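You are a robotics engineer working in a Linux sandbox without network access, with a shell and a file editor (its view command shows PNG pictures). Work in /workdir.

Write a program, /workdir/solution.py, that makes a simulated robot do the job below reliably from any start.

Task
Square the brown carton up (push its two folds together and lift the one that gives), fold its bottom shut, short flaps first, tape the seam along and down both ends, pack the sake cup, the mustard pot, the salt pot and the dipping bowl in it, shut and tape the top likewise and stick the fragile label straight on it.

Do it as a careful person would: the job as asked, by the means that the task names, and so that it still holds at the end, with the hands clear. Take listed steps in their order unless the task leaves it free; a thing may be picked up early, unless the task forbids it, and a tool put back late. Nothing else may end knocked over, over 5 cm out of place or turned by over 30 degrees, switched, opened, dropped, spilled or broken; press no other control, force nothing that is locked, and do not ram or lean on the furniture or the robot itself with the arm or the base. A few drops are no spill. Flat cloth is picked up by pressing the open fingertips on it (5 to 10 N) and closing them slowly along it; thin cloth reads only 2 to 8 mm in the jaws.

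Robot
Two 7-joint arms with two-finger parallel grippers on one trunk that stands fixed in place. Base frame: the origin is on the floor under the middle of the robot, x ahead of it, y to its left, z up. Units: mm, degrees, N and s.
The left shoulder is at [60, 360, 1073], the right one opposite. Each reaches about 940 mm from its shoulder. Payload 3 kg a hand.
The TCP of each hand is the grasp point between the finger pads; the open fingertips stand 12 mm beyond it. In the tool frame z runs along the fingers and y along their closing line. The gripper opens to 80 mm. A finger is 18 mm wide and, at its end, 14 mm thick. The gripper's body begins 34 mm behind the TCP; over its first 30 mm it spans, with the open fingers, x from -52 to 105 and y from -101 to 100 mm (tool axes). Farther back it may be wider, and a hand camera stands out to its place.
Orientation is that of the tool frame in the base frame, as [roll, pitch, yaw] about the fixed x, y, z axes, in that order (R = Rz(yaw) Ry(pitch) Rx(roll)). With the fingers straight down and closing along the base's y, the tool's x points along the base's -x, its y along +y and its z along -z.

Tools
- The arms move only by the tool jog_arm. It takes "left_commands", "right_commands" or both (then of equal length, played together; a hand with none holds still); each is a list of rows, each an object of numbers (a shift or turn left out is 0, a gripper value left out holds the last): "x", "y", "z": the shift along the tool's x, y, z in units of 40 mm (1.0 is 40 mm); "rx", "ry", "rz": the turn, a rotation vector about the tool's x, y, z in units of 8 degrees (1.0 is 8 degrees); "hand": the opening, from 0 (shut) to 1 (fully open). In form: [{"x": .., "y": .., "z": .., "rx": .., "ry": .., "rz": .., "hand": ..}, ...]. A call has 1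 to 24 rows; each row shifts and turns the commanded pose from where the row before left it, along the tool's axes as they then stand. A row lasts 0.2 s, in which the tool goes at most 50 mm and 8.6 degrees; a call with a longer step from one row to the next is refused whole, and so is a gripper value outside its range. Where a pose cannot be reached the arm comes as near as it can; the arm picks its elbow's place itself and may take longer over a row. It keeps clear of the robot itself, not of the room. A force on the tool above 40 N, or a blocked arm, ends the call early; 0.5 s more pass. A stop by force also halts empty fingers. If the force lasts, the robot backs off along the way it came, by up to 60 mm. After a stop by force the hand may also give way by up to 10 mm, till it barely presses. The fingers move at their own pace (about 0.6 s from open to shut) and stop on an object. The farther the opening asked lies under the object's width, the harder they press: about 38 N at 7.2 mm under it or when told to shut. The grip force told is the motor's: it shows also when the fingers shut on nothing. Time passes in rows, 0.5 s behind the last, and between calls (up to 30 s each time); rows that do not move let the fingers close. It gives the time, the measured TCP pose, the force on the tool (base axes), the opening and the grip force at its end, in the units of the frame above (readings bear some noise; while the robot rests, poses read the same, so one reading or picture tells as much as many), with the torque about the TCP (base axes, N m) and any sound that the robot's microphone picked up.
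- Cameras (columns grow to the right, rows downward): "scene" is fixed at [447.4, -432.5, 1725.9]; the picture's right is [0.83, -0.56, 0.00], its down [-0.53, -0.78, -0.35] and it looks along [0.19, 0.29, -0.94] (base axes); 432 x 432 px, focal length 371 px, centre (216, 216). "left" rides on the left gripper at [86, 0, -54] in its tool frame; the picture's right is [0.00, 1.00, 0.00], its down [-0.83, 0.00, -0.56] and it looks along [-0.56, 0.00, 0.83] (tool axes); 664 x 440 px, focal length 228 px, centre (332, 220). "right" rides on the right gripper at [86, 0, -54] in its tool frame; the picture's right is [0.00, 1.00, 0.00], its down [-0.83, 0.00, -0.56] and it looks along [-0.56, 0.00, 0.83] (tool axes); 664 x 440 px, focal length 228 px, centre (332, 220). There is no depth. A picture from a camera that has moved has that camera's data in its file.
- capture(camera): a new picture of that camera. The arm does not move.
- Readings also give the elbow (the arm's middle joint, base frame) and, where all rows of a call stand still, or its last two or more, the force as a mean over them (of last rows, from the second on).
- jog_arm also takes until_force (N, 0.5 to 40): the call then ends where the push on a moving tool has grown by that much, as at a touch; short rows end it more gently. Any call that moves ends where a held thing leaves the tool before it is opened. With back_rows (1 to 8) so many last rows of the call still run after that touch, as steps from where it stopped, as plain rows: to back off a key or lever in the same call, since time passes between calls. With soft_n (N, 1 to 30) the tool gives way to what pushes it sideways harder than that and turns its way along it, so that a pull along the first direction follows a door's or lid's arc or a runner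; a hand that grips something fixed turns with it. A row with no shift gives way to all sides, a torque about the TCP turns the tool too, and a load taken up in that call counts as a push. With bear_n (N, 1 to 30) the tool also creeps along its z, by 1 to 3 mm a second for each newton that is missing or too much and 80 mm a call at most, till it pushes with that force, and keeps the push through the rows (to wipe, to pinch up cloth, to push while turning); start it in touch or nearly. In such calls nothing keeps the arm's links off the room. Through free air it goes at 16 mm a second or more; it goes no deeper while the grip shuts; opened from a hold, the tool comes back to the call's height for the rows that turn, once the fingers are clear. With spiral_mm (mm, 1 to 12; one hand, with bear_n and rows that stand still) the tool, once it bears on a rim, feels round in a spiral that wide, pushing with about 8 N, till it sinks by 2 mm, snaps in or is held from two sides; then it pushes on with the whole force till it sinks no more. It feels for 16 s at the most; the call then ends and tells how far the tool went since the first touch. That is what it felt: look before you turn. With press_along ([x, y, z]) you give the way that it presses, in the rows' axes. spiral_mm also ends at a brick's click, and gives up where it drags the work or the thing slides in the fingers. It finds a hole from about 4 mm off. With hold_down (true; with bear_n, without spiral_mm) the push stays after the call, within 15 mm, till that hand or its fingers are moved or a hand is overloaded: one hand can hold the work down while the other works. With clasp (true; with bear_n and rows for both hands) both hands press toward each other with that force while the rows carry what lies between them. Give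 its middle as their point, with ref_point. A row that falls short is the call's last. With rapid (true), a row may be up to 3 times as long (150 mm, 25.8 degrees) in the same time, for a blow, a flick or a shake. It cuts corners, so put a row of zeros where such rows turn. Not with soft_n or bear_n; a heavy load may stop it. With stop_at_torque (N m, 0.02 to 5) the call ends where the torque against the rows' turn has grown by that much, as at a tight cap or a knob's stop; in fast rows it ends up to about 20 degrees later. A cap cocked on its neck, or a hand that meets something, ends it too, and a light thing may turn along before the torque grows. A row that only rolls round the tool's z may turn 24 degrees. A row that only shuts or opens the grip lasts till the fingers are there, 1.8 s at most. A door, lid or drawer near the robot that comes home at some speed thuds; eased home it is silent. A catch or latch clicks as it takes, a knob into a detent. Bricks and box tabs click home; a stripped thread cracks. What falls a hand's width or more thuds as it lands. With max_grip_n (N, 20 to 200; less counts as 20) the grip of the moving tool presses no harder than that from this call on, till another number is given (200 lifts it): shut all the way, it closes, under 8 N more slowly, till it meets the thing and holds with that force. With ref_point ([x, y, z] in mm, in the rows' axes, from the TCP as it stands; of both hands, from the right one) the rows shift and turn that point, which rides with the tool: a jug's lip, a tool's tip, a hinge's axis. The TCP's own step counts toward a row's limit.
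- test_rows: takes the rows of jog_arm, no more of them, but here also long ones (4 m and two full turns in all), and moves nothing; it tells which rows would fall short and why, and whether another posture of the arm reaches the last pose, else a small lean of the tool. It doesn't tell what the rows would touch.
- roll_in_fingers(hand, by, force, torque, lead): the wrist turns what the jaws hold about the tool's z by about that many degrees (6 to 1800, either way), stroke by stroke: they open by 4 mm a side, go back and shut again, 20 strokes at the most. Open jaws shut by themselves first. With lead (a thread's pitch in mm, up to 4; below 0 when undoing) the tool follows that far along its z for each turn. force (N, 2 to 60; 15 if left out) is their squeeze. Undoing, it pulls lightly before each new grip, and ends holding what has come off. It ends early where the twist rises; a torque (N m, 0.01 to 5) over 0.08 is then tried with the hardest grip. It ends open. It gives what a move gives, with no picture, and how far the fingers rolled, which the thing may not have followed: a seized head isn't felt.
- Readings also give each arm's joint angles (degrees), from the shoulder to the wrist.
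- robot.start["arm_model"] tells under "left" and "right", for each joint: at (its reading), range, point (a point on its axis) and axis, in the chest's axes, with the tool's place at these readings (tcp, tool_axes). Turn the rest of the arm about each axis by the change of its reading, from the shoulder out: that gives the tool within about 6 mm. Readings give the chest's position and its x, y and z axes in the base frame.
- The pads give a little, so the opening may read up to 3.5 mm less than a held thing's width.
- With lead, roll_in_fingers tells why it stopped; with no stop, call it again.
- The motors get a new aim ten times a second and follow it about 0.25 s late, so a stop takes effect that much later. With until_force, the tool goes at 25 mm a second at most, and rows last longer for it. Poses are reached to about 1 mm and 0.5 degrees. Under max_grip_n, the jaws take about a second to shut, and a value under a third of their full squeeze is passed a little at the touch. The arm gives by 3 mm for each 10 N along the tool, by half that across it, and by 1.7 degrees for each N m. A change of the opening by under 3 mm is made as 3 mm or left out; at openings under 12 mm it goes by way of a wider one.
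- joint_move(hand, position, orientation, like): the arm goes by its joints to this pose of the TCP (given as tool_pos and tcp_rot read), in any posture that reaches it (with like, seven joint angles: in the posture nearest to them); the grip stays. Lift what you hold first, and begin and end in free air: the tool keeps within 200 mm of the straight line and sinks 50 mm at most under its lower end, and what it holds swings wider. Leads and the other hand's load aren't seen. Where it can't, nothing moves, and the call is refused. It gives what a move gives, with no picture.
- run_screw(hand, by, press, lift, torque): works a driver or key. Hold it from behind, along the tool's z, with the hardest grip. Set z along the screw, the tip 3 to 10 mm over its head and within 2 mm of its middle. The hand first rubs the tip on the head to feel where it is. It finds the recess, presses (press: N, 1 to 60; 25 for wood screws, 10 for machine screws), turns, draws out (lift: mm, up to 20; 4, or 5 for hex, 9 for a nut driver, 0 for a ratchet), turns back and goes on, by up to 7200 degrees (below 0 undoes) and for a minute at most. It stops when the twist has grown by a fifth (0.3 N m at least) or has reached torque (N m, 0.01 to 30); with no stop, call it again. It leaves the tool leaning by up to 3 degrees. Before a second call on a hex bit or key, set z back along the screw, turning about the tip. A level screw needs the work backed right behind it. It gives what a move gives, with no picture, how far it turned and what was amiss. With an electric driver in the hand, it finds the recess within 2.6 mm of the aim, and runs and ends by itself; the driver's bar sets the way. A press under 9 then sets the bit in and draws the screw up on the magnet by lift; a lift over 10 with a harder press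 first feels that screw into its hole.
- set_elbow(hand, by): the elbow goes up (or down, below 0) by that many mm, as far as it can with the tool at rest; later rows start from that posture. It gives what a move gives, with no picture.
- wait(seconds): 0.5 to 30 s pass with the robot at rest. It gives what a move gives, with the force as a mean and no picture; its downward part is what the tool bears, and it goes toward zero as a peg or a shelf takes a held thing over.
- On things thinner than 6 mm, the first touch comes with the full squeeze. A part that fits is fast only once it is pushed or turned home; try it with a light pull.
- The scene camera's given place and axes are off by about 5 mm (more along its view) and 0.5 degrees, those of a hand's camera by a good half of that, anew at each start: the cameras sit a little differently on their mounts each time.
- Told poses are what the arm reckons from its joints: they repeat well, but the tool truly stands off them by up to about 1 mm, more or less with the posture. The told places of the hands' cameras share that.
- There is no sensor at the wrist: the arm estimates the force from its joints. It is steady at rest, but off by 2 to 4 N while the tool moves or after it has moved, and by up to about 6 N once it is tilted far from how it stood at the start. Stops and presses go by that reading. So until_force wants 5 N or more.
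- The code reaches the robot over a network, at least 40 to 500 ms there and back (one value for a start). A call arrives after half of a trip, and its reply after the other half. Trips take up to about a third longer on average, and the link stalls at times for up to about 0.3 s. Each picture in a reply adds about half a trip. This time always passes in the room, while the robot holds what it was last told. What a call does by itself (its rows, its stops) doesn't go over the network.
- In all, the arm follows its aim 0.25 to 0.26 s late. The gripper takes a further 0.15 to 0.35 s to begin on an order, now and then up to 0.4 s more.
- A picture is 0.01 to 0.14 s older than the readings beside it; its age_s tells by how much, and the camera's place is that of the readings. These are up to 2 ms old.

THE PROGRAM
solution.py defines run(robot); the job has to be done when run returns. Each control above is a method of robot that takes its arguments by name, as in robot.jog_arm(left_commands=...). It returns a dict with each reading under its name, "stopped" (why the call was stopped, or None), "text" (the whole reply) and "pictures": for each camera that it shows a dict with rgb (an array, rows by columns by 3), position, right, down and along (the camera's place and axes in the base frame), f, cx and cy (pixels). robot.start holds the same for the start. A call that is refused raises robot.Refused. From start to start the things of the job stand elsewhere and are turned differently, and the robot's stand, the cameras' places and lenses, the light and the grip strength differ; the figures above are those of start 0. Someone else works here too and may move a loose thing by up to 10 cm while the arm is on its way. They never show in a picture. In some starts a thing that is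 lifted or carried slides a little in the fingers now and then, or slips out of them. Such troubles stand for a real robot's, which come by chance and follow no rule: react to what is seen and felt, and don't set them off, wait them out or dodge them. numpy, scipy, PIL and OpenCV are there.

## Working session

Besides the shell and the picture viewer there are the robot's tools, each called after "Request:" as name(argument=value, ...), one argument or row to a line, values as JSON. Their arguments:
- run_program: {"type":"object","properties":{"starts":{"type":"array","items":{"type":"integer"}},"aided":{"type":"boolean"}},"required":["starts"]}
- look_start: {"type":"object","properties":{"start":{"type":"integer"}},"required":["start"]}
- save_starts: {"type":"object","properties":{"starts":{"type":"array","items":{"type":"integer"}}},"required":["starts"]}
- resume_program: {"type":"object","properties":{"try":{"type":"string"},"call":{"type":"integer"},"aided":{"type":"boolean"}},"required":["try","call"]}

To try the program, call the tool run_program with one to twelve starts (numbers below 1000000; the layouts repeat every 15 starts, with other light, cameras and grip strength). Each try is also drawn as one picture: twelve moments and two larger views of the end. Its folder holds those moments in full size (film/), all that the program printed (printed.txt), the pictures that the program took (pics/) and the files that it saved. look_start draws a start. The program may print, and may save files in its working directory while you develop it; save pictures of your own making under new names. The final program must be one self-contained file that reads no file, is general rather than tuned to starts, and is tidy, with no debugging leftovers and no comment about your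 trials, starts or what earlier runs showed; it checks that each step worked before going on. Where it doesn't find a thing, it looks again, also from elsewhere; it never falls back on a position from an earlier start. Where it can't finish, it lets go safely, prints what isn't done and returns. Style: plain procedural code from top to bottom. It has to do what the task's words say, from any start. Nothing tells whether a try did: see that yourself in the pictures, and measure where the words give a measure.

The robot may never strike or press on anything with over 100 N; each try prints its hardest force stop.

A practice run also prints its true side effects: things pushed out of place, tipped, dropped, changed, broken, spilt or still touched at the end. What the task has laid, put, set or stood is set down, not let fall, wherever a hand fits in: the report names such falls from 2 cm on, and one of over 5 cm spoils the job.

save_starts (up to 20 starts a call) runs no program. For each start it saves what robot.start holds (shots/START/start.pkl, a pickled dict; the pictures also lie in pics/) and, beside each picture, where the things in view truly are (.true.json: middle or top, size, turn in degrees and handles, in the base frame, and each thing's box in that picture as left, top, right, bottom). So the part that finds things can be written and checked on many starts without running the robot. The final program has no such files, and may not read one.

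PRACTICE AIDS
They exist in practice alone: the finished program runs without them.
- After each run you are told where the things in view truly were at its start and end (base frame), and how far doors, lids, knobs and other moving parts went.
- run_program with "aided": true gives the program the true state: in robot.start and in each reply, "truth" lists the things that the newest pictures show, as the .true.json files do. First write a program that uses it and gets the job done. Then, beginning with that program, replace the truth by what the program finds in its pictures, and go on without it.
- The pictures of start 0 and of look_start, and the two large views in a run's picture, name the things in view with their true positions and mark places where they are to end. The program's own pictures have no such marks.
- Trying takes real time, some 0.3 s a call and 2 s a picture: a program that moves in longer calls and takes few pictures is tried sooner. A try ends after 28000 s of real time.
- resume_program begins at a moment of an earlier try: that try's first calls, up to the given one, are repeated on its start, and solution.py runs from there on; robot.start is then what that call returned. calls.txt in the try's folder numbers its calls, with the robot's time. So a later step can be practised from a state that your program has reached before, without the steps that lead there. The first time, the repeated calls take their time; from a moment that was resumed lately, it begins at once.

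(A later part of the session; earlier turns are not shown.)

```bash
cd /workdir; cat dev/build dev/harness.py dev/lg dev/ed.py; ls runs | tail -20
```

```text
#!/usr/bin/env python3
"""build [from=RUN:stage[:first]] [last=stage] [only=a,b] [add=file]"""
import sys,glob,base64,pickle,py_compile
o=dict(a.split('=') for a in sys.argv[1:]); s=''.join(open(f).read() for f in sorted(glob.glob('/workdir/src/[a-y]_*.py')))
saved=first=None
if 'from' in o:
    r,st,*f=o['from'].split(':'); first=f[0] if f else st; saved=[]
    for p in sorted(p for x in r.split(',') for p in glob.glob(f'/workdir/runs/{x}'+('' if '_' in x else '*')+f'/at_{st}.pkl')):
        b=open(p,'rb').read(); saved.append(base64.b64encode(b).decode()); print('resume',p.split('/')[-2],'call',pickle.loads(b)['n'])
if 'add' in o: s+=open('/workdir/dev/'+o['add']).read()
watch=[w for w in open('/workdir/dev/watch').read().split() if f'def {w}(' in s]
s+=f"\nSAVED={saved!r}\nFIRST={first!r}\nLAST={o.get('last')!r}\nONLY={o['only'].split(',') if 'only' in o else None!r}\nWATCH={watch!r}\n"+open('/workdir/dev/harness.py').read()
open('/workdir/solution.py','w').write(s); py_compile.compile('/workdir/solution.py',doraise=True); print('built',s.count('\n'))


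# ================================================================ development harness
import pickle, base64, sys, traceback
D={'n':0,'T':{},'log':[],'views':[]}
def _truth():
    T=D['T']; seen=D.get('seen',()); s=''
    for n,t in sorted(T.items()):
        if n not in seen: continue
        if n=='brown carton': s+=f" C{[int(a) for a in t['centre']]}/{t['yaw']:.0f}/{t['tilt']}".replace(', ',',')
        elif n.startswith('brown carton'):
            if 'now' in t and abs(t['now'])>1.5 and not ('bottom' in n and abs(t['now']-90)<1) and n[13:] not in('back wall','right wall'): s+=' '+''.join(w[0] for w in n.split()[2:4])+f"={t['now']:.0f}"
        elif 'centre' in t:
            k=(tuple(t['centre']),t.get('tilt'))
            if D.get('last',{}).get(n)!=k: s+=f" {n.split()[-1 if 'pot' not in n else 0][:4]}{[int(a) for a in t['centre']]}".replace(', ',',')+(f"/{t['yaw']:.0f}" if n not in POTS else '')+(f"t{t['tilt']}" if t.get('tilt') else '')
            D.setdefault('last',{})[n]=k
    return s
def _true_box():
    T=D['T']; c=T['brown carton']; yaw=(c['yaw']+135)%180-135
    for a,b in (('brown carton','brown carton back wall'),('brown carton left wall','brown carton right wall')):
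        if a in D['seen2'] and b in D['seen2']: return vec(*(vec(*T[a]['centre'])+T[b]['centre'])[:2]/2,yaw)
def say(*a): D['log'].append(' '.join(str(x) for x in a)); open('log.txt','a').write(D['log'][-1]+'\n')
_call=call
def call(name,**kw):
    r=_call(name,**kw); D['n']+=1
    tr=[t for t in r.get('truth',[]) or [] if isinstance(t,dict)]
    for t in tr: D['T'][t['name']]=t
    D['seen2']=set(D.get('seen',()))|{t['name'] for t in tr}; D['seen']={t['name'] for t in tr}
    f=sys._getframe(1)
    while f.f_code.co_name in ('move','<dictcomp>','move_one','move_both','travel','look','<listcomp>','shut','let_go'): f=f.f_back
    s=f"{D['n']} {f.f_code.co_name}:{f.f_lineno-f.f_code.co_firstlineno}"
    if name=='capture': s+=' cap '+kw['camera']
    else:
        for h in HANDS:
            if h+'_commands' in kw or name!='jog_arm': s+=f" {h[0].upper()}{np.round(force(h)).astype(int).tolist()}w{width(h):.0f}".replace(', ',',')
        s+=' '+' '.join(l[:130] for l in r['text'].split('\n') if not (l.startswith(('time_s','left_','right_','chest','stops so')) or 'joints allow' in l or 'picture' in l))
        D.setdefault('q',[]).append((D['n'],f.f_code.co_name,*[state['reading'][h+'_joint angles'] for h in HANDS],*[width(h) for h in HANDS]))
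    for h in HANDS:
        p,R,_=measured(h); rel=None
        if state['reading'][h+'_grasp_force']>8:
            for t in tr:
                if 'carton' not in t['name'] and 'feeder' not in t['name'] and 'centre' in t and np.linalg.norm(t['centre']-p)<(25 if t['name'] in POTS else 70):
                    rel=R.T@(t['centre']-p); old=D.get('rel'+h)
                    if old is not None and np.linalg.norm(rel-old)>2.2: s+=f" SLID {t['name']} {rel-old} stop"
        if rel is not None or state['reading'][h+'_grasp_force']<8: D['rel'+h]=rel
    say(s+_truth()); return r
_move=move
def move(left=None,right=None,**k):
    r=_move(left,right,**k)
    for h,w in zip(HANDS,(left,right)):
        e=measured(h)[0]-aim(h)[0]
        if w is not None and np.linalg.norm(e)>2.5: say(f"   OFF {h} {e}")
    return r
def _wrap(name):
    g=globals()[name]
    def w(*a,**k):
        r=g(*a,**k); s=f"   {name} {[x for x in a if isinstance(x,str)]} -> {r}"
        if name=='find_box' and 'brown carton' in D['T']: s+=f" true {_true_box()}"
        say(s.replace('array','').replace('np.float64','').replace('np.float32','')); return r
    globals()[name]=w
np.set_printoptions(precision=1,suppress=True,linewidth=200)
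for _n in WATCH: _wrap(_n)
def run(robot):
    import time; say('t0',time.time())
    state.update(robot=robot,reading=robot.start,heard='',mount={})
    state['aim']={h:measured(h) for h in HANDS}
    if SAVED: d=min((pickle.loads(base64.b64decode(x)) for x in SAVED),key=lambda d:sum(np.linalg.norm(d.get('now',d['aim'])[h][0]-measured(h)[0])*(1 if h=='right' or 'now' in d else .1) for h in HANDS)); say('picked',d['n']); D['n']=d.pop('n'); state.update(d)
    names=[s.__name__ for s in STEPS]
    try:
        for n in (ONLY or names[names.index(FIRST or names[0]):names.index(LAST or names[-1])+1]):
            pickle.dump(dict({k:v for k,v in state.items() if k not in('robot','reading')},n=D['n'],now={h:measured(h) for h in HANDS}),open(f'at_{n}.pkl','wb'))
            say('==',n,D['n']); globals()[n]()
        pickle.dump(dict({k:v for k,v in state.items() if k not in('robot','reading')},n=D['n'],now={h:measured(h) for h in HANDS}),open(f'at_end.pkl','wb'))
        print('OK to',n,D['n'])
    except Exception as e:
        print('FAILED in',n,D['n'],repr(e)[:200]); say(' '.join(f'{f.name}:{f.lineno}' for f in traceback.extract_tb(e.__traceback__)))
        for c in ('left','right','scene'): call('capture',camera=c)
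    pickle.dump(D,open('dev.pkl','wb'))
#!/usr/bin/env python3
# lg run [from-pattern] [to-pattern]: compact log, only changed truth
import sys,glob,re,os
a=sys.argv[1:]+[None]*2; d=sorted(glob.glob(f'/workdir/runs/{a[0]}' if '_' in a[0] else f'/workdir/runs/{a[0]}*'))[-1]; on=a[1] is None; last={}; n=0
for l in open(d+'/log.txt'):
    l=l.rstrip(); on=on or bool(re.search(a[1],l))
    l=re.sub(r'stopped in row (\d+) \(.*as was asked; the commanded pose now lies on the row.s \w*',r'TOUCH\1',l); l=re.sub(r'; the commanded pose is now the \w+ ?o?n?e?|\(the readings are from after the stop\)|approached as far as the arm can: ','',l)
    o=[];ch=False
    for t in l.split():
        m=re.match(r'(C\[|\w\w=)',t)
        if m:
            if last.get(m[1])==t: continue
            last[m[1]]=t; ch=True
        elif re.match(r'[a-z]{3,4}\[',t): ch=True
        o.append(t)
    l=' '.join(o)
    if not on: continue
    if not ch and (' cap ' in l or re.search(r'stand_aside|locate_box:|search_pots:',l)) and 'stop' not in l and 'reach' not in l: continue
    if os.environ.get('C') and not ch and re.match(r'\d',l) and not re.search('stop|reach|heard|TOUCH',l): continue
    print(l[:int(os.environ.get('W',150))]); n+=1
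    if n>=int(os.environ.get('N',70)) or (a[2] and re.search(a[2],l)): break
def sub(p,*pairs):
    p='/workdir/src/'+p+'.py'; s=open(p).read()
    for a,b in zip(pairs[::2],pairs[1::2]):
        assert a in s,(p,a)
        s=s.replace(a,b)
    open(p,'w').write(s)
def redef(p,name,text):
    import re
    p='/workdir/src/'+p+'.py'; s=open(p).read(); a=s.index('def '+name+'(')
    m=re.search(r'\n\n\n',s[a:]); b=a+m.start() if m else len(s)
    open(p,'w').write(s[:a]+text.strip('\n')+s[b:])
060_start6
060_start7
060_start8
060_start9
061_start0
061_start10
061_start12
061_start5
061_start7
062_start10
062_start12
062_start14
062_start2
062_start3
063_start0
063_start10
063_start12
063_start14
063_start6
063_start8
```

```bash
cd /workdir; cat src/h_box.py
```

```text
# ---------------------------------------------------------------- squaring the carton up

def within_reach(flat):
    """Where the flat carton has to lie for the left hand to reach its left fold."""
    way = (shoulder("left") - local(flat, -195, 0, 0)) * (1, 1, 0)
    return flat + unit(way) * max(np.linalg.norm(way) - 755, 0)


def lying_spot():
    return vec(660, np.clip(state["gun"][1] + 225, -240, -165), -25)


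def carton_way():
    """The parts of the table that the carton and the fingers pass over till it stands."""
    flat, near, lying = state["box"], within_reach(state["box"]), lying_spot()
    parts = np.linspace(0, 1, 6)
    return ([solid(flat + (near - flat) * part, 181, 127, rounded=8) for part in parts]
            + [solid(near + (lying - near) * part, 80, 127, rounded=12) for part in parts]
            + [solid(near, 222, 100, rounded=6), solid(lying, 112, 127, rounded=12), solid((*WORK_SPOT, 0), rounded=150)])


def locate_flat():
    for shift in (-70, -130):
        view = look_from("right", on_table(state["box"], 330) + X * shift, tilted(180, 20))
        flat = find_flat([view], state["box"], (110, 110, 20), 0)
        if flat is not None:
            moved = np.linalg.norm(flat[:3] - state["box"])
            state["box"] = flat[:3]
            return moved
    raise RuntimeError("the flat carton can't be seen")


def make_room():
    """Clear the pots out of the carton's way and draw it within reach of both hands."""
    for _ in range(5):
        clear_pots(carton_way())
        stand_aside("left")
        if locate_flat() > 10:
            continue
        flat, near = state["box"], within_reach(state["box"])
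        if np.linalg.norm(near - flat) < 12:
            return
        drag(local(flat, 0, 0, 10), near - flat)
        state["box"] = near
    raise RuntimeError("the flat carton could not be brought within reach")


def at_folds(place, front, side, squeeze=1, left_tilt=0, right_tilt=0):
    """Both hands' poses against the two folds, while the lower walls rise at these angles from their shared edge."""
    u, edge = toward(place[2]), local(place, 0, 0, BOARD)
    inward = u * cos((side - front) / 2) + Z * sin((side - front) / 2)
    corner = BOARD * sin((front + side) / 2)
    left = edge + (Z * sin(front) - u * cos(front)) * 2 * HALF_LENGTH + inward * (0.75 * squeeze - corner)
    right = edge + (Z * sin(side) + u * cos(side)) * 2 * HALF_WIDTH - inward * (0.25 * squeeze - corner)
    left_axes, right_axes = tilted(place[2] + 180, -left_tilt), tilted(place[2], -right_tilt)
    return (left - left_axes @ vec(-9, 0, 9), left_axes, 50), (right - right_axes @ vec(-9, 0, 4), right_axes, 50)


def move_both(pairs, **options):
    return move(*map(list, zip(*pairs)), **options)


def feel_table(hand):
    """Touch the table under the upright fingers and tell its height."""
    require(move_one(hand, shifted(aim(hand), -Z * 14), mm=1, until_force=6), "the fingers don't feel the table")
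    height = measured(hand)[0][2] - 12
    move_one(hand, shifted(aim(hand), Z * 3))
    return height


def square_up():
    """Push the folds together, lift the left one, overbend the creases so that they stay, and lay the tube down."""
    flat, lying = state["box"], lying_spot()
    edge, middle, end = (vec(*local(place, u, 0, 0)[:2], place[2]) for place, u in ((flat, 30), (lying, 30), (lying, 105)))
    for hand, pose in zip(HANDS[::-1], at_folds(edge + toward(edge[2]) * 5, 0, 2, -26)[::-1]):
        travel(hand, shifted(pose, Z * 30), 200)
    move(*[shifted(aim(hand), -Z * 24) for hand in HANDS], mm=8)
    heights = [feel_table(hand) for hand in HANDS]
    require(max(abs(height - state["table"]) for height in heights) < 5, "a hand came down on the carton")
    state["table"] = np.mean(heights)
    move(*at_folds(edge, 0, 2, -20), mm=10)
    move(*at_folds(edge, 0, 2, 26), mm=4)
    rising = [(5, 2, 26), (12, 2, 24), (18, 4, 16), (22, 12, 6), (27, 22, 3), (35, 35, 2, 15, 5), (45, 45, 1, 25, 10)]
    move_both([at_folds(edge, *shape) for shape in rising], mm=9, deg=4)
    move_both([at_folds(edge + (middle - edge) * k / 6, 45, 45, 1, 25, 10) for k in range(1, 7)], mm=9, deg=4)
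    move_both([at_folds(middle, *shape) for shape in ((52, 52, 1, 28, 15), (58, 58, 1, 30, 18), (67, 67, 1, 30, 20))], mm=9, deg=4)
    call("wait", seconds=30)
    lowering = [(0, 56, 56, 28, 15), (0.1, 46, 56, 28, 10), (0.3, 35, 66, 30, 5), (0.5, 25, 75, 30, 0), (0.75, 14, 85, 30, 0), (1, 6, 91, 30, 0)]
    for part, front, side, *tilts in lowering:
        move(*at_folds(middle + (end - middle) * part, front, side, 1, *tilts), mm=9, deg=4)
    u = toward(lying[2])
    move(shifted(aim("left"), -u * 20), shifted(aim("right"), u * 25), mm=2)
    move([shifted(aim("left"), -u * 40 + Z * 10), shifted(aim("left"), -u * 50 + Z * 230)], shifted(aim("right"), u * 20 + Z * 80), mm=20)
    state["box"] = lying


def stand_up():
    """Take the lying tube by its upper near flap and stand it on its top flaps, bottom up."""
    def upended(part):
        point = on_table(grip + (local(goal, 40, 76.75, 0) - grip) * part, 223 * sin(90 * part) + level * cos(90 * part) + 5)
        return tips_at(point, turn(Z, (ACROSS - place[2]) * part) @ turn(u, -90 * part) @ R)

    goal, roof = vec(*WORK_SPOT, ACROSS), outline(rectangle(-106, 106, -127, 127, 157), 12, (4, 4, 2))
    for attempt in range(4):
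        move(*[station(hand, state["box"] + (40 - 20 * attempt, 0, 0)) for hand in HANDS])
        place, score = fit([look(hand) for hand in HANDS], roof, state["box"], (110, 110, 16, 10) if attempt else (70, 50, 8, 10), 5)
        if score < 0.4:
            continue
        u, w = toward(place[2]), toward(place[2] + 90)
        level, R = 155.25 + place[3], axes(w, Z)
        grip = local(place, 40, -97.5, level)
        stand_aside("left")
        move(right=[(grip - w * 60 + Z * 120, tilted(place[2] - 90, -10), 60), tips_at(grip - w * 50, R)])
        move(right=tips_at(grip, R), mm=15)
        if 2 < shut("right", 30) < 6:
            with suppress(Slip):
                move(right=[upended(part) for part in np.linspace(0, 1, 13)], mm=15, deg=5)
                move(right=shifted(upended(1), -Z * 7), mm=2)
        done = np.degrees(np.arcsin(np.clip(-aim("right")[1][2, 2], 0, 1))) / 90
        let_go("right", 40)
        move(right=shifted(aim("right"), -60 * aim("right")[1][:, 2]), mm=15)
        if done > 0.65:
            state["box"] = place[:3] + (goal - place[:3]) * done
            return
    raise RuntimeError("the squared carton could not be stood up")


# ---------------------------------------------------------------- flaps

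def turn_box(shape, side, goal):
    """Slide the carton to a place by the flap on one side (given as a heading from the seam)."""
    base, short, long = shape
    depth, hinge, splay = (HALF_WIDTH, WALL + BOARD, -long / 2) if side else (HALF_LENGTH, WALL, -short / 2)

    def pinch(place, out=47, opening=None):
        n = toward(place[2] + side)
        flap = n * sin(splay) + Z * cos(splay)
        point = on_table(place, base + hinge) + n * (depth + BOARD / 2) + flap * out
        return tips_at(point, axes(-flap, n if side else -n), opening)

    for _ in range(4):
        start = locate_box(*shape)
        if (abs(start - goal) < (15, 15, 7)).all():
            return
        stand_aside("left")
        move(right=pinch(start, 110, 80))
        move(right=pinch(start), mm=12)
        if 2 < shut("right", 30) < 6:
            with suppress(Slip):
                move(right=[shifted(pinch(start + (goal - start) * part), Z) for part in np.linspace(0, 1, 8)], mm=15, deg=5)
            done = min(np.linspace(0, 1, 21), key=lambda part: np.linalg.norm(pinch(start + (goal - start) * part)[0] - aim("right")[0]))
            state["box"] = start + (goal - start) * done
        let_go("right", 80)
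        move(right=pinch(state["box"], 110), mm=15)
    raise RuntimeError("the carton could not be turned")


def fold_short_flaps(base, start, end):
    """Plough both short flaps in with one finger each, and hold them far past level, since they spring back."""
    def plough(angle, away=0, up=0):
        radius, stand_off = np.interp(angle, (0, 50), (50, 36)), BOARD + 14 * max(cos(angle + 25), 0)
        poses = []
        for side in (-1, 1):
            R = turn(toward(state["box"][2] + 90), 25 * side) @ tilted(state["box"][2] - 90)
            pad = on_box(side * (HALF_LENGTH - radius * sin(angle) + stand_off * cos(angle) + away), 0,
                         base + WALL + radius * cos(angle) + stand_off * sin(angle) + up)
            poses.append(tips_at(pad - R[:, 1] * side * 40, R, 80))
        return poses

    move_both([plough(start, 25, 80), plough(start, 25)])
    move_both([plough(angle) for angle in np.linspace(start, end, 14)], mm=6)
    call("wait", seconds=25)
    move_both([plough(130), plough(110), plough(85), plough(60), plough(40, 0, 100)], mm=12)


def long_plough(base, side, angle, away=0, up=0):
    radius, stand_off = np.interp(angle, (0, 90), (56, 50)), BOARD + 9 * abs(sin(angle - 52))
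    point = on_box(0, side * (HALF_WIDTH - radius * sin(angle) + stand_off * cos(angle) + away),
                   base + WALL + BOARD + radius * cos(angle) + stand_off * sin(angle) + up)
    return tips_at(point, tilted(state["box"][2] + 90 * side, -38), 70)


def fold_long_flaps(base, start, hands):
    """Plough the long flaps on these hands' sides shut, and hold them there."""
    sides = {hand: 1 if hand == "left" else -1 for hand in hands}
    move(**{hand: [long_plough(base, side, start, 50, 80), long_plough(base, side, start, 35)] for hand, side in sides.items()})
    move(**{hand: [long_plough(base, side, angle) for angle in np.linspace(start, 96, 10)] for hand, side in sides.items()}, mm=6, deg=4)


def fold_long_flaps_over_pots():
    """Over the pots the short flaps can't be overbent. They would jam the first long flap unless they are held down."""
    press = tips_at(on_box(0, 55, WALL - 5), tilted(state["box"][2] + 90), 72)
    move([shifted(press, Z * 110), shifted(press, Z * 40)], long_plough(0, -1, -45, 50, 80))
    move(left=press, mm=6)
    fold_long_flaps(0, -45, ["right"])
    move(left=shifted(press, Z * 90), mm=15)
    fold_long_flaps(0, -60, ["left"])


def hold_seam(base):
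    """The left hand takes over both long flaps, astride the seam at its near end."""
    def astride(angle):
        point = on_box(-60, 62 - 62 * sin(angle) + BOARD * cos(angle), base + WALL + BOARD + 62 * cos(angle) + BOARD * sin(angle))
        return tips_at(point, tilted(state["box"][2] + 130, -38), 20, edge=9)

    call("wait", seconds=15)
    move(left=[long_plough(base, 1, 70), long_plough(base, 1, 40), astride(35)], mm=10, deg=4)
    move(left=[astride(angle) for angle in (55, 70, 80, 90, 95)], mm=6, deg=4)
    move(right=[long_plough(base, -1, 96, 40, 30), long_plough(base, -1, 96, 160, 90)], mm=20)


def splay_flaps(heading, depth, hinge, angle):
    """Bend two opposite top flaps outward; heading points to the left hand's one."""
    def push(bend, up=0):
        radius, stand_off = np.interp(bend, (0, 90), (54, 50)), 9 * abs(cos(bend - 15))
        middle = on_table(state["box"], hinge + radius * cos(bend) + stand_off * sin(bend) + up)
        return [tips_at(middle + toward(way) * (depth + radius * sin(bend) - stand_off * cos(bend)), tilted(way, -15), 64)
                for way in (heading, heading + 180)]

    move_both([push(40, 110), push(-8, 45)])
    move_both([push(bend) for bend in np.linspace(-8, angle, 7)], mm=7)
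    move_both([push(angle * 0.7), push(angle * 0.4), push(12), push(12, 60), push(40, 110)], mm=12)


def turn_over():
    """Clasp the carton by its long walls and roll it end over end in two quarter turns, setting it down between."""
    def clasp(u, z, roll, dip, gap):
        poses, rolled = [], turn(toward(state["box"][2] + 90), roll)
        for side in (1, -1):
            R = tilted(state["box"][2] + 90 * side, dip - 90)
            poses.append(tips_at(on_box(u, side * (HALF_WIDTH + BOARD + gap + 9 * abs(sin(dip))), z), rolled @ R, 60))
        return poses

    move_both([clasp(-45, 250, 0, 50, 50), clasp(-45, 150, 0, 12, 20)])
    move(*clasp(-45, 150, 0, 12, -4), mm=5)
    move(*clasp(-45, 160, 0, 10, -4), mm=5)
    state["box"] = vec(*WORK_SPOT, -6)
    move_both([clasp(-45, 200, 0, 0, -4), clasp(-30, 235, 20, 0, -4), clasp(0, 235, 70, 0, -4),
               clasp(15, 200, 90, 0, -4), clasp(15, 165, 90, 0, -4)], mm=10, deg=5)
    move(*clasp(15, 152, 90, 0, -4), mm=3)
    move_both([clasp(15, 152, 90, 0, 15), clasp(-45, 152, 90, 0, 15)], mm=10)
    move(*clasp(-45, 152, 90, 0, -4), mm=5)
    move_both([clasp(-45, 180, 90, 0, -4), clasp(-30, 195, 110, 0, -4), clasp(0, 195, 150, 0, -4),
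               clasp(20, 165, 180, 0, -4), clasp(20, 125, 180, -13, -4), clasp(20, 102, 180, -14, -4)], mm=10, deg=5)
    move(*clasp(20, 88, 180, -14, -4), mm=3)
    move_both([clasp(20, 90, 180, -14, 12), clasp(10, 150, 180, -25, 45), clasp(-10, 280, 180, -25, 80)], mm=15)
    state["box"] = state["box"] - toward(state["box"][2]) * 25
```

```bash
cd /workdir; N=50 W=170 dev/lg 063_start6 '== tape_bottom'; ls runs/063_start6 runs/063_start6/pics | head -60
```

```text
== tape_bottom 120
121 look_from:1 R[-3,-1,2]w80
find_gun [] -> [ 792. -497.2 -2.5]
123 take_gun:9 R[-1,-2,2]w56
124 take_gun:10 R[0,-2,2]w56
125 take_gun:10 R[0,-2,4]w22
126 take_gun:12 R[-2,-2,-4]w22 gun[792,-498,919]/-3
127 tape_seam:11 R[-4,-4,-3]w22 gun[793,-391,1095]/-24t90
128 begin_strip:3 R[-3,-3,-2]w22 gun[834,-246,1019]/-25t90
OFF right [ 1.2 0.3 -2.5]
129 begin_strip:5 R[-1,-5,-2]w22 gun[815,-238,1020]/-25t90
130 begin_strip:6 R[-3,-3,-3]w22 gun[816,-238,1065]/-25t90
131 begin_strip:7 R[2,-6,4]w22 heard: rip gun[778,-223,1080]/-22t90
OFF right [2.6 0. 1.2]
132 begin_strip:9 R[-2,-6,10]w22 heard: rip, rip, rip gun[686,-185,1080]/-22t90
OFF right [1.9 1.5 3.8]
begin_strip [] -> 184.98
133 tape_seam:14 L[0,-2,-1]w21
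134 tape_seam:15 L[-1,-2,0]w71
135 tape_seam:16 L[-1,-1,13]w71
OFF left [ 0.3 -0.2 7.7]
136 end_strip:3 R[-1,-4,5]w22 heard: rip, rip, rip gun[491,-109,1049]/-22t90
137 end_strip:4 R[-9,-2,4]w22 C[638,-252,866]/-22/90 gun[445,-90,1003]/-22t89
OFF right [-0.7 3. -0.8]
138 end_strip:5 R[-14,-1,8]w22 C[640,-252,866]/-21/90 gun[443,-88,996]/-22t89
OFF right [-2.2 4.2 0.3]
139 end_strip:6 R[-3,-5,-3]w22 TOUCH5 C[648,-253,866]/-20/90 gun[446,-89,993]/-22t89
140 end_strip:8 R[-5,-4,-3]w22 C[650,-253,866]/-19/90 gun[448,-93,952]/-22t90
141 end_strip:9 R[-8,-4,-4]w22 heard: snap C[651,-253,866]/-19/90 gun[514,-120,1012]/-22t90
OFF right [-2. 0.7 1.5]
142 end_strip:10 R[-4,-4,-3]w22 gun[520,-122,1113]/-23t90
OFF right [-2.3 1.1 1.5]
143 tape_seam:18 R[-2,-2,-3]w22 gun[760,-467,1059]/-42t37
144 tape_seam:18 R[-2,-2,-3]w22 gun[790,-497,923]/-2t1
OFF right [-1.3 0.1 4.2]
145 lay_gun:1 R[-1,-1,-2]w22 gun[792,-497,785]/-3t1
OFF right [0.4 0.1 4.4]
146 lay_gun:2 R[-1,-2,3]w22 gun[792,-498,769]/-3t1
OFF right [-0.2 -0.3 6.2]
147 lay_gun:3 R[0,-2,2]w56 gun[791,-497,769]/-3
OFF right [-0.8 -0. 6.5]
148 lay_gun:4 R[-2,-1,0]w56
OFF right [-1. 0.2 4.4]
149 tape_seam:20 L[0,-1,0]w71 C[651,-253,866]/-18/90
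OFF left [ 2.1 -0.6 7.5]
find_box [] -> (([ 676.8, -181.2, -18.4]), (0.6610967478487655)) true [ 677.5 -181. -18. ]
153 look_from:1 L[0,-2,0]w80
155 taped:5 L[-2,-1,1]w80
156 look_from:1 R[-2,-2,2]w80
158 taped:5 R[0,-1,1]w80
runs/063_start6:
at_close_bottom.pkl
at_make_room.pkl
at_square_up.pkl
at_stand_up.pkl
at_survey.pkl
at_tape_bottom.pkl
calls.txt
dev.pkl
film
film.png
log.txt
pics
printed.txt
solution.py

runs/063_start6/pics:
000_left.json
000_left.png
000_right.json
000_right.png
000_scene.json
000_scene.png
002_left.json
002_left.png
003_right.json
003_right.png
006_left.json
006_left.png
007_right.json
007_right.png
011_left.json
011_left.png
012_right.json
012_right.png
015_left.json
015_left.png
016_right.json
016_right.png
022_right.json
022_right.png
038_right.json
038_right.png
055_left.json
055_left.png
069_right.json
069_right.png
078_right.json
078_right.png
106_left.json
106_left.png
107_right.json
107_right.png
120_left.json
120_left.png
121_right.json
121_right.png
130_left.json
130_left.png
131_right.json
```

```bash
cd /workdir; N=45 W=170 dev/lg 062_start2 '== tape_bottom' '== open_top'
```

```text
== tape_bottom 89
90 look_from:1 R[-1,1,0]w80 C[643,-253,866]/-20/90
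find_gun [] -> [ 755.2 -463.8 10.5]
92 take_gun:9 R[-1,-1,0]w56
93 take_gun:10 R[-2,0,-1]w56
94 take_gun:10 R[-2,0,1]w22 gun[754,-463,769]/11
95 take_gun:12 R[0,-1,-5]w22 gun[755,-464,919]/10
96 tape_seam:11 R[-2,-2,-4]w22 gun[787,-400,1093]/-45t84
97 tape_seam:11 R[-3,-2,-3]w22 gun[795,-388,1098]/-19t90
98 begin_strip:3 R[-1,-1,-3]w22 gun[833,-242,1023]/-20t90
99 begin_strip:5 R[3,-3,-4]w22 heard: rip gun[815,-236,1025]/-22t90
OFF right [ 1. -2.3 1.3]
100 begin_strip:6 R[-1,-2,-2]w22 heard: rip gun[815,-235,1069]/-21t90
101 begin_strip:7 R[-1,-2,-1]w22 heard: rip gun[774,-220,1080]/-20t90
102 begin_strip:9 R[-1,-2,4]w22 heard: rip, rip, rip gun[681,-186,1080]/-20t90
OFF right [ 0.3 -1.6 4. ]
begin_strip [] -> 184.5
103 tape_seam:14 L[1,0,0]w20 gun[682,-186,1080]/-20t90
104 tape_seam:15 L[1,1,1]w70 C[643,-252,866]/-20/90 gun[682,-185,1080]/-20t90
105 tape_seam:16 L[-3,2,12]w70 gun[681,-185,1080]/-20t90
OFF left [ 0. -0.4 6.3]
106 end_strip:3 R[-4,0,-3]w22 heard: rip, rip, rip C[643,-253,866]/-20/90 gun[484,-113,1048]/-21t90
OFF right [-1. -1.6 1.6]
107 end_strip:4 R[-1,-1,-2]w22 gun[441,-97,1006]/-20t90
OFF right [ 0.1 -1.8 3.4]
108 end_strip:5 R[-6,-1,-3]w22 heard: rip C[644,-253,866]/-20/90 gun[443,-97,995]/-20t90
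OFF right [-1.7 -0.6 2.2]
109 end_strip:6 R[-9,1,0]w22 heard: rip, rip C[645,-253,866]/-20/90 gun[445,-98,952]/-20t90
OFF right [-2.4 -0.4 1.7]
110 end_strip:7 R[-8,0,-3]w22 heard: snap lw=88 gun[514,-124,1012]/-21t90
OFF right [-0.9 -1. 2.8]
111 end_strip:8 R[-2,0,-4]w22 lw=87 gun[518,-126,1114]/-22t90
OFF right [ 0.2 -2.1 2.9]
112 tape_seam:18 R[-2,-1,-4]w22 lw=88 gun[743,-445,1069]/-38t41
113 tape_seam:18 R[0,0,-4]w22 gun[755,-464,919]/11
114 lay_gun:1 R[-1,1,-5]w22 gun[755,-463,782]/11
115 lay_gun:2 R[-1,0,-2]w22 TOUCH9 gun[755,-463,769]/11
116 lay_gun:3 R[0,0,0]w56 gun[755,-464,769]/11
117 lay_gun:4 R[0,0,-1]w56
118 tape_seam:20 L[0,1,-1]w70
OFF left [1.5 0.1 6.1]
find_box [] -> (([ 673.2, -181.6, -19.9]), (0.6681806190897984)) true [ 674.5 -182. -20. ]
122 look_from:1 L[-1,1,1]w80
124 taped:5 L[-2,-1,2]w80
125 look_from:1 R[-2,-2,-1]w80
```

```bash
cd /workdir; for s in 0 6 10 12 14; do echo "--- $s"; N=500 W=170 dev/lg 063_start$s '== close_bottom' '== tape_bottom' | grep -E "find_box|C\[" | tail -2; N=22 W=150 dev/lg 063_start$s 'begin_strip:3' 'end_strip:10' | grep -v OFF | grep -E "strip"; done; cat dev/mont.py
```

```text
--- 0
109 hold_seam:8 L[0,0,10]w21 C[646,-252,866]/-20/90
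110 hold_seam:9 R[0,3,0]w69 C[645,-252,866]/-20/90
125 begin_strip:3 R[-1,2,-3]w22 C[646,-253,866]/-20/90 gun[832,-241,1022]/-16t90
126 begin_strip:5 R[5,0,-5]w22 heard: rip C[645,-253,866]/-20/90 gun[816,-236,1024]/-19t90
127 begin_strip:6 R[2,2,-1]w22 heard: rip, rip gun[815,-235,1069]/-19t90
128 begin_strip:7 R[0,1,3]w22 gun[774,-220,1080]/-20t90
129 begin_strip:9 R[0,1,7]w22 heard: rip, rip, rip gun[681,-185,1080]/-20t90
begin_strip [] -> 185.08
133 end_strip:3 R[-2,2,-3]w22 heard: rip, rip, rip C[646,-253,866]/-20/90 gun[485,-114,1046]/-20t90
134 end_strip:4 R[0,2,-4]w22 gun[441,-97,1002]/-20t90
135 end_strip:5 R[-1,2,-2]w22 gun[441,-98,992]/-20t90
136 end_strip:6 R[-1,3,-3]w22 heard: rip TOUCH8 C[647,-253,866]/-20/90 gun[444,-99,991]/-20t90
137 end_strip:8 R[-3,3,-4]w22 C[654,-255,866]/-18/90 gun[449,-101,951]/-20t90
138 end_strip:9 R[-1,0,-5]w22 gun[516,-124,1010]/-20t90
139 end_strip:10 R[-1,3,-6]w22 C[655,-255,866]/-18/90 gun[519,-125,1113]/-20t90
--- 6
118 hold_seam:7 L[-2,-3,-2]w21 C[638,-250,866]/-22/90 bb=53
119 hold_seam:8 L[-1,0,9]w21 C[638,-251,866]/-22/90
128 begin_strip:3 R[-3,-3,-2]w22 gun[834,-246,1019]/-25t90
129 begin_strip:5 R[-1,-5,-2]w22 gun[815,-238,1020]/-25t90
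130 begin_strip:6 R[-3,-3,-3]w22 gun[816,-238,1065]/-25t90
131 begin_strip:7 R[2,-6,4]w22 heard: rip gun[778,-223,1080]/-22t90
132 begin_strip:9 R[-2,-6,10]w22 heard: rip, rip, rip gun[686,-185,1080]/-22t90
begin_strip [] -> 184.98
136 end_strip:3 R[-1,-4,5]w22 heard: rip, rip, rip gun[491,-109,1049]/-22t90
137 end_strip:4 R[-9,-2,4]w22 C[638,-252,866]/-22/90 gun[445,-90,1003]/-22t89
138 end_strip:5 R[-14,-1,8]w22 C[640,-252,866]/-21/90 gun[443,-88,996]/-22t89
139 end_strip:6 R[-3,-5,-3]w22 TOUCH5 C[648,-253,866]/-20/90 gun[446,-89,993]/-22t89
140 end_strip:8 R[-5,-4,-3]w22 C[650,-253,866]/-19/90 gun[448,-93,952]/-22t90
141 end_strip:9 R[-8,-4,-4]w22 heard: snap C[651,-253,866]/-19/90 gun[514,-120,1012]/-22t90
--- 10
121 hold_seam:8 L[-1,-3,10]w19 C[647,-250,866]/-21/90
122 hold_seam:9 R[1,-1,-2]w70 C[646,-251,866]/-21/90
137 begin_strip:3 R[1,1,-6]w22 gun[830,-239,1022]/-22t90
138 begin_strip:5 R[7,-3,-7]w22 heard: rip C[645,-250,866]/-20/90 bb=89 fb=89 lw=89 gun[814,-234,1024]/-22t90
139 begin_strip:6 R[3,-2,-6]w22 heard: rip, rip gun[813,-232,1069]/-22t90
140 begin_strip:7 R[2,-1,-1]w22 gun[773,-217,1081]/-20t90
141 begin_strip:9 R[3,-2,2]w22 heard: rip, rip, rip gun[681,-182,1081]/-21t90
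begin_strip [] -> 184.9
145 end_strip:3 R[0,0,-8]w22 heard: rip, rip, rip C[646,-249,866]/-20/90 gun[484,-109,1047]/-21t90
146 end_strip:4 R[1,1,-9]w22 gun[440,-92,1003]/-21t90
147 end_strip:5 R[2,-1,-7]w22 gun[440,-92,993]/-21t90
148 end_strip:6 R[0,2,-10]w22 heard: rip TOUCH7 C[647,-249,866]/-20/90 gun[444,-93,993]/-21t90
149 end_strip:8 R[0,1,-6]w22 C[652,-251,866]/-19/90 gun[448,-95,950]/-21t90
150 end_strip:9 R[1,0,-9]w22 C[653,-252,866]/-19/90 gun[515,-120,1009]/-21t90
151 end_strip:10 R[0,-1,-9]w22 C[654,-252,866]/-19/90 gun[517,-121,1111]/-21t90
--- 12
100 hold_seam:8 L[1,0,9]w20 C[643,-250,866]/-21/90
101 hold_seam:9 R[0,1,1]w70 C[643,-251,866]/-21/90
109 begin_strip:3 R[1,1,-4]w22 gun[833,-239,1020]/-25t90
110 begin_strip:5 R[7,0,-5]w22 heard: rip C[643,-250,867]/-20/90 gun[816,-235,1021]/-24t90
111 begin_strip:6 R[2,0,-4]w22 heard: rip C[643,-250,866]/-20/90 gun[816,-234,1067]/-25t90
112 begin_strip:7 R[1,0,5]w22 heard: rip gun[775,-217,1080]/-20t90
113 begin_strip:9 R[4,0,8]w22 heard: rip, rip, rip gun[682,-183,1080]/-20t90
begin_strip [] -> 185.7
117 end_strip:3 R[-1,1,5]w22 heard: rip, rip, rip gun[486,-112,1050]/-21t90
118 end_strip:4 R[0,2,-3]w22 gun[442,-96,1002]/-21t90
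119 end_strip:5 R[-5,2,-2]w22 heard: rip gun[442,-95,992]/-21t90
120 end_strip:6 R[-2,1,-4]w22 TOUCH7 C[650,-251,866]/-18/90 gun[446,-97,991]/-21t90
121 end_strip:8 R[-1,2,-3]w22 C[656,-253,866]/-18/90 gun[449,-99,950]/-21t90
122 end_strip:9 R[-1,3,-4]w22 C[657,-254,866]/-17/90 gun[516,-123,1010]/-21t90
123 end_strip:10 R[-1,2,-4]w22 gun[518,-124,1111]/-21t90
--- 14
110 hold_seam:7 L[1,2,0]w19 C[643,-251,866]/-20/90 bb=53
112 hold_seam:9 R[2,0,-3]w70 C[643,-252,866]/-20/90
127 begin_strip:3 R[2,2,-7]w22 gun[836,-241,1022]/-21t90
128 begin_strip:5 R[6,0,-8]w22 heard: rip C[643,-252,867]/-20/90 gun[819,-234,1023]/-22t90
129 begin_strip:6 R[3,2,-6]w22 C[643,-252,866]/-20/90 gun[818,-233,1068]/-21t90
130 begin_strip:7 R[3,1,1]w22 heard: rip gun[778,-218,1080]/-19t90
131 begin_strip:9 R[4,1,3]w22 heard: rip, rip, rip gun[685,-184,1080]/-20t90
begin_strip [] -> 185.4
135 end_strip:3 R[2,2,-1]w22 heard: rip, rip, rip gun[489,-112,1050]/-20t90
136 end_strip:4 R[0,2,-4]w22 gun[444,-96,1003]/-20t90
137 end_strip:5 R[-2,4,-6]w22 heard: rip C[644,-253,866]/-20/90 gun[444,-95,992]/-21t90
138 end_strip:6 R[1,3,-7]w22 TOUCH6 C[646,-253,866]/-19/90 gun[446,-96,991]/-21t90
139 end_strip:8 R[2,2,-7]w22 C[655,-255,866]/-17/90 gun[448,-101,952]/-20t90
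#!/usr/bin/env python3
"""mont.py out cols scale files... ; file may be name:x0,y0,x1,y1 ; suffix @r rotates 180"""
import sys
from PIL import Image, ImageDraw
out,cols,sc=sys.argv[1],int(sys.argv[2]),float(sys.argv[3])
ims=[]
for f in sys.argv[4:]:
    r=f.endswith('@r'); f=f[:-2] if r else f
    n,_,c=f.partition(':'); im=Image.open(n).convert('RGB')
    if c: im=im.crop(tuple(map(int,c.split(','))))
    im=im.resize((int(im.width*sc),int(im.height*sc)),Image.BICUBIC)
    if r: im=im.rotate(180)
    ImageDraw.Draw(im).text((3,3),n.split('/')[-1],fill=(255,255,0),stroke_width=1,stroke_fill=(0,0,0)); ims.append(im)
w=max(i.width for i in ims);h=max(i.height for i in ims)
W=Image.new('RGB',(w*min(cols,len(ims)),h*((len(ims)+cols-1)//cols)))
for k,i in enumerate(ims): W.paste(i,((k%cols)*w,(k//cols)*h))
W.save('/workdir/v/'+out+'.png'); print(W.size)
```

```bash
cd /workdir; ls runs/063_start6/pics | grep png | tail -22 | tr '\n' ' '; echo; ls runs/063_start0/pics | grep png | tail -22 | tr '\n' ' '; diff <(sed -n '/^def gun_at/,/^# -------/p' runs/062_start2/solution.py) <(sed -n '/^def gun_at/,/^# -------/p' runs/063_start6/solution.py)
```

```text
130_left.png 131_right.png 141_left.png 142_right.png 153_right.png 186_left.png 187_right.png 189_left.png 192_right.png 198_right.png 230_left.png 231_right.png 233_left.png 236_right.png 241_right.png 273_left.png 274_right.png 276_left.png 279_right.png 282_left.png 283_right.png 284_scene.png 
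122_right.png 133_left.png 134_right.png 143_right.png 151_right.png 184_left.png 185_right.png 187_left.png 191_right.png 196_right.png 229_left.png 230_right.png 232_left.png 235_right.png 240_right.png 272_left.png 273_right.png 275_left.png 278_right.png 280_left.png 281_right.png 282_scene.png 29,31c29,33
<     move(right=[gun_at(-end - off, top - depth, 76) for off, depth in ((9, 6), (4.5, 10))], mm=1)
<     move(right=gun_at(-end - 2, top - 52, 76), mm=3)
<     move(right=[gun_at(-end - 3, top - 52, lean) for lean in range(70, 39, -5)], mm=6)
---
>     move(right=gun_at(-end - 9, top - 10, 76), mm=2)
>     touched = move(right=gun_at(-end + 1, top - 11, 76), mm=1, until_force=5)   # the carton may have given way
>     wall = (aim("right")[0] - gun_at(0, top, 76)[0]) @ toward(state["box"][2]) + 2.5 * touched
>     move(right=[gun_at(wall, top - 13, 76), gun_at(wall + 2.5, top - 52, 76)], mm=3)
>     move(right=[gun_at(wall + 1, top - 52, lean) for lean in range(70, 39, -5)], mm=6)
55c57
<         beside = tips_at(on_box(0, 58, top - 7), tilted(state["box"][2] + 90, -30), 70, edge=9)
---
>         beside = tips_at(on_box(0, 58, top - 8.5), tilted(state["box"][2] + 90, -30), 70, edge=9)
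```

```bash
cd /workdir; ls runs/063_start0/pics | grep png | tr '\n' ' '; echo; grep -n "capture" runs/063_start0/calls.txt | sed -n 18,40p | cut -c1-80; python3 dev/mont.py a 2 1.3 runs/063_start0/pics/187_left.png:140,100,520,440 runs/063_start0/pics/191_right.png:140,100,520,440 runs/063_start6/pics/189_left.png:140,100,520,440 runs/063_start6/pics/192_right.png:140,100,520,440
```

```text
000_left.png 000_right.png 000_scene.png 002_left.png 003_right.png 006_left.png 007_right.png 011_left.png 012_right.png 015_left.png 016_right.png 020_right.png 034_right.png 048_right.png 056_right.png 059_right.png 067_right.png 097_left.png 098_right.png 111_left.png 112_right.png 121_left.png 122_right.png 133_left.png 134_right.png 143_right.png 151_right.png 184_left.png 185_right.png 187_left.png 191_right.png 196_right.png 229_left.png 230_right.png 232_left.png 235_right.png 240_right.png 272_left.png 273_right.png 275_left.png 278_right.png 280_left.png 281_right.png 282_scene.png 
86:86 227.9 s capture
93:93 272.3 s capture
94:94 272.6 s capture
103:103 296.1 s capture
104:104 296.4 s capture
112:112 334.7 s capture
119:119 348.6 s capture
148:148 441.4 s capture
149:149 441.7 s capture
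151:151 444.7 s capture
154:154 451.7 s capture
159:159 464.7 s capture
188:188 557.5 s capture
189:189 557.9 s capture
191:191 560.8 s capture
194:194 568.4 s capture
199:199 581.0 s capture
228:228 670.7 s capture
229:229 671.1 s capture
231:231 674.7 s capture
234:234 682.3 s capture
236:236 686.8 s capture
237:237 687.2 s capture
(988, 884)
```

View /workdir/v/a.png

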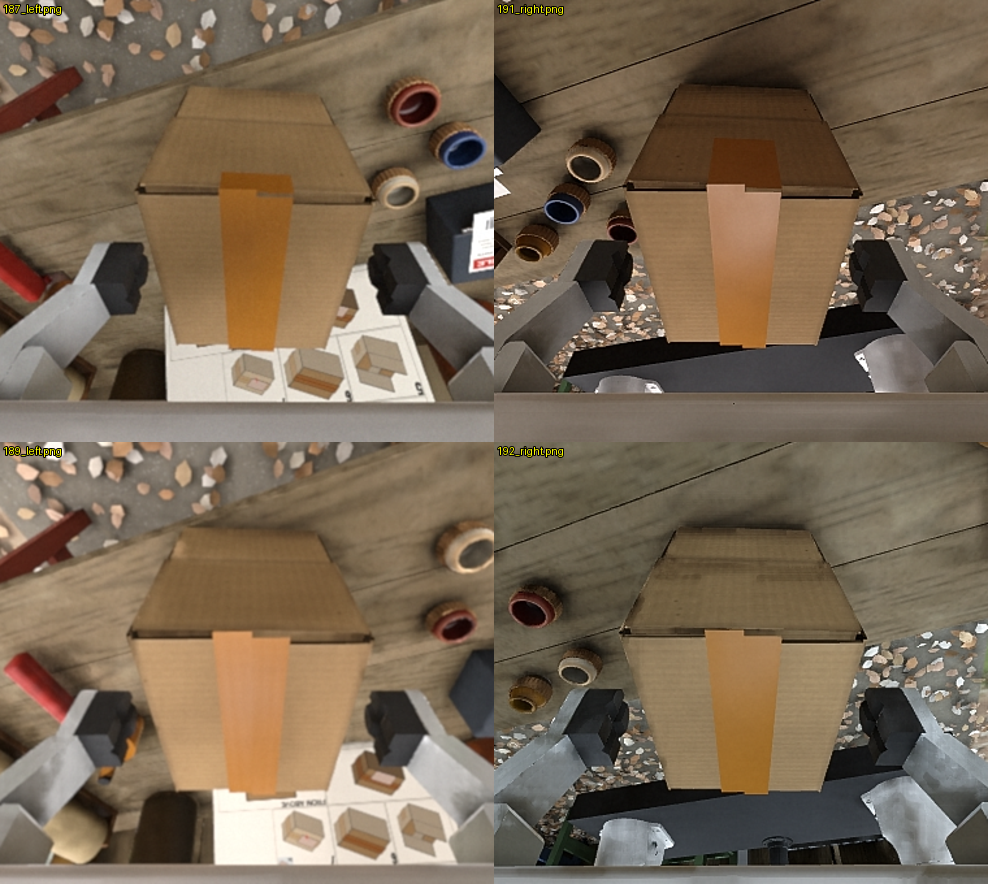

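```bash
cd /workdir; grep -h "left the tool" runs/*/log.txt /dev/null -H | sed 's#runs/##; s#/log.txt##' | cut -c1-170 | sort -u | tail -30; echo; grep -H SLID runs/06*/log.txt | sed 's#runs/##; s#/log.txt##' | cut -c1-130 | tail -12; cat runs/063_start8/printed.txt | cut -c1-400
```

```text
046_start13:184 pick_pot:14 R[0,-2,1]w50 stopped in row 5 (right hand): the held thing left the tool; the commanded pose is now the measured one C[600,-259,792]/85/90 bt=
053_start1:116 tape_seam:12 R[1,0,0]w0 stopped in row 7 (right hand): the held thing left the tool; the commanded pose is now the measured one C[641,-251,866]/-21/90 bb=8
055_start1:120 trial:6 R[1,-1,1]w0 stopped in row 1 (right hand): the held thing left the tool; the commanded pose is now the measured one C[641,-251,866]/-21/90 bb=89 fb
056_start1:21 shift_pot:10 R[0,-2,-1]w35 stopped in row 15 (right hand): the held thing left the tool; the commanded pose is now the measured one C[714,-143,742]/-80/0 lw
061_start10:101 pick_pot:14 L[-2,0,0]w23 stopped in row 3 (left hand): the held thing left the tool; the commanded pose is now the measured one lw=2 salt[769,200,759]
061_start10:116 pick_pot:14 L[-1,1,0]w35 stopped in row 3 (left hand): the held thing left the tool; the commanded pose is now the measured one lw=2 salt[769,201,759]
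061_start10:41 pick_pot:14 L[-1,1,1]w19 stopped in row 3 (left hand): the held thing left the tool; the commanded pose is now the measured one lw=2 salt[767,194,759]
061_start10:56 pick_pot:14 L[-2,-1,-1]w18 stopped in row 3 (left hand): the held thing left the tool; the commanded pose is now the measured one lw=2 salt[766,196,759]
061_start10:71 pick_pot:14 L[-3,0,-2]w21 stopped in row 2 (left hand): the held thing left the tool; the commanded pose is now the measured one lw=2
061_start10:86 pick_pot:14 L[-1,0,0]w19 stopped in row 3 (left hand): the held thing left the tool; the commanded pose is now the measured one lw=2 salt[768,199,759]
062_start10:101 pick_pot:14 L[-2,0,0]w35 stopped in row 3 (left hand): the held thing left the tool; the commanded pose is now the measured one lw=2 salt[773,196,759]
062_start10:116 pick_pot:14 L[-2,0,1]w17 stopped in row 3 (left hand): the held thing left the tool; the commanded pose is now the measured one lw=2 salt[774,197,759]
062_start10:131 pick_pot:14 L[-2,0,0]w21 stopped in row 3 (left hand): the held thing left the tool; the commanded pose is now the measured one lw=2
062_start10:146 pick_pot:14 L[-1,0,0]w28 stopped in row 3 (left hand): the held thing left the tool; the commanded pose is now the measured one lw=2 salt[773,198,759]
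062_start10:161 pick_pot:14 L[-2,-1,1]w21 stopped in row 3 (left hand): the held thing left the tool; the commanded pose is now the measured one lw=2 salt[774,199,759]
062_start10:176 pick_pot:14 L[-2,1,0]w30 stopped in row 3 (left hand): the held thing left the tool; the commanded pose is now the measured one lw=2 salt[777,201,759]
062_start10:194 pick_pot:14 L[-3,0,0]w48 stopped in row 6 (left hand): the held thing left the tool; the commanded pose is now the measured one lw=2 bowl[720,196,758]t178
062_start10:20 pick_pot:14 L[0,0,1]w42 stopped in row 5 (left hand): the held thing left the tool; the commanded pose is now the measured one C[758,-144,742]/-90/0 lw=2 m
062_start10:56 pick_pot:14 L[-2,0,0]w36 stopped in row 3 (left hand): the held thing left the tool; the commanded pose is now the measured one lw=2 salt[769,194,759]
062_start10:71 pick_pot:14 L[-1,-1,0]w31 stopped in row 3 (left hand): the held thing left the tool; the commanded pose is now the measured one lw=2 salt[770,194,759]
062_start10:86 pick_pot:14 L[-1,0,-1]w32 stopped in row 3 (left hand): the held thing left the tool; the commanded pose is now the measured one lw=2 salt[771,195,759]
063_start8:102 tape_seam:11 R[0,-1,-1]w0 heard: thud stopped in row 7 (right hand): the held thing left the tool; the commanded pose is now the measured one C[646,-251,86

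062_start12:358 peel_label:12 L[0,1,1]w0  SLID fragile label [-0.3  4.5 -0.4] stop C[654,-250,792]/161/90 bt=90 ft=90 lt=90 labe[8
062_start12:362 lay_label:7 L[-2,0,3]w0  SLID fragile label [ -0.8 -26.   -3.1] stop C[654,-250,792]/161/90 bt=90 ft=90 lt=90 lw=8
062_start2:354 peel_label:11 L[-1,1,1]w0  SLID fragile label [ 0.2 29.9  9.5] stop C[650,-251,792]/160/90 bt=90 ft=90 lt=90 labe[8
062_start2:355 peel_label:12 L[1,0,2]w0  SLID fragile label [-0.2  3.1 -0.6] stop C[650,-251,792]/160/90 bt=90 ft=90 lt=90 labe[81
062_start2:358 lay_label:7 L[0,0,0]w0  SLID fragile label [  0.4 -29.6  -4.5] stop C[650,-251,792]/160/90 bt=90 ft=90 lt=90 lw=88 
062_start3:158 tape_seam:18 R[0,1,-3]w22  SLID red tape gun [ 1.5  0.2 12.7] stop C[660,-251,866]/-15/90 lw=87 gun[737,-456,906]/1
062_start3:159 lay_gun:1 R[0,1,-1]w22  SLID red tape gun [-1.7  0.  -7.9] stop C[660,-251,866]/-15/90 lw=87 gun[738,-456,777]/15t3
062_start3:349 end_strip:8 R[0,-1,-3]w22  SLID red tape gun [1.  1.9 0.6] stop C[654,-251,792]/160/90 bt=90 ft=90 lt=90 lw=88 rt=9
062_start3:350 tape_seam:18 R[-1,-1,-2]w22  SLID red tape gun [-1.5 -1.3 -1.2] stop C[654,-251,792]/160/90 bt=90 ft=90 lt=90 lw=88
062_start3:372 peel_label:11 L[0,0,2]w0  SLID fragile label [  0.3 -36.2  17.8] stop C[654,-251,792]/160/90 bt=90 ft=90 lt=90 labe
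062_start3:376 lay_label:7 L[2,0,1]w0  SLID fragile label [ 0.7 29.3 -5.5] stop C[654,-251,792]/160/90 bt=90 ft=90 lt=90 lw=88 lab
063_start10:135 tape_seam:11 R[1,0,-7]w22  SLID red tape gun [ 1.7 -0.9  1.4] stop C[646,-251,866]/-21/90 bb=88 fb=88 lw=88 gun[78
FAILED in tape_bottom 102 Slip('right')
```

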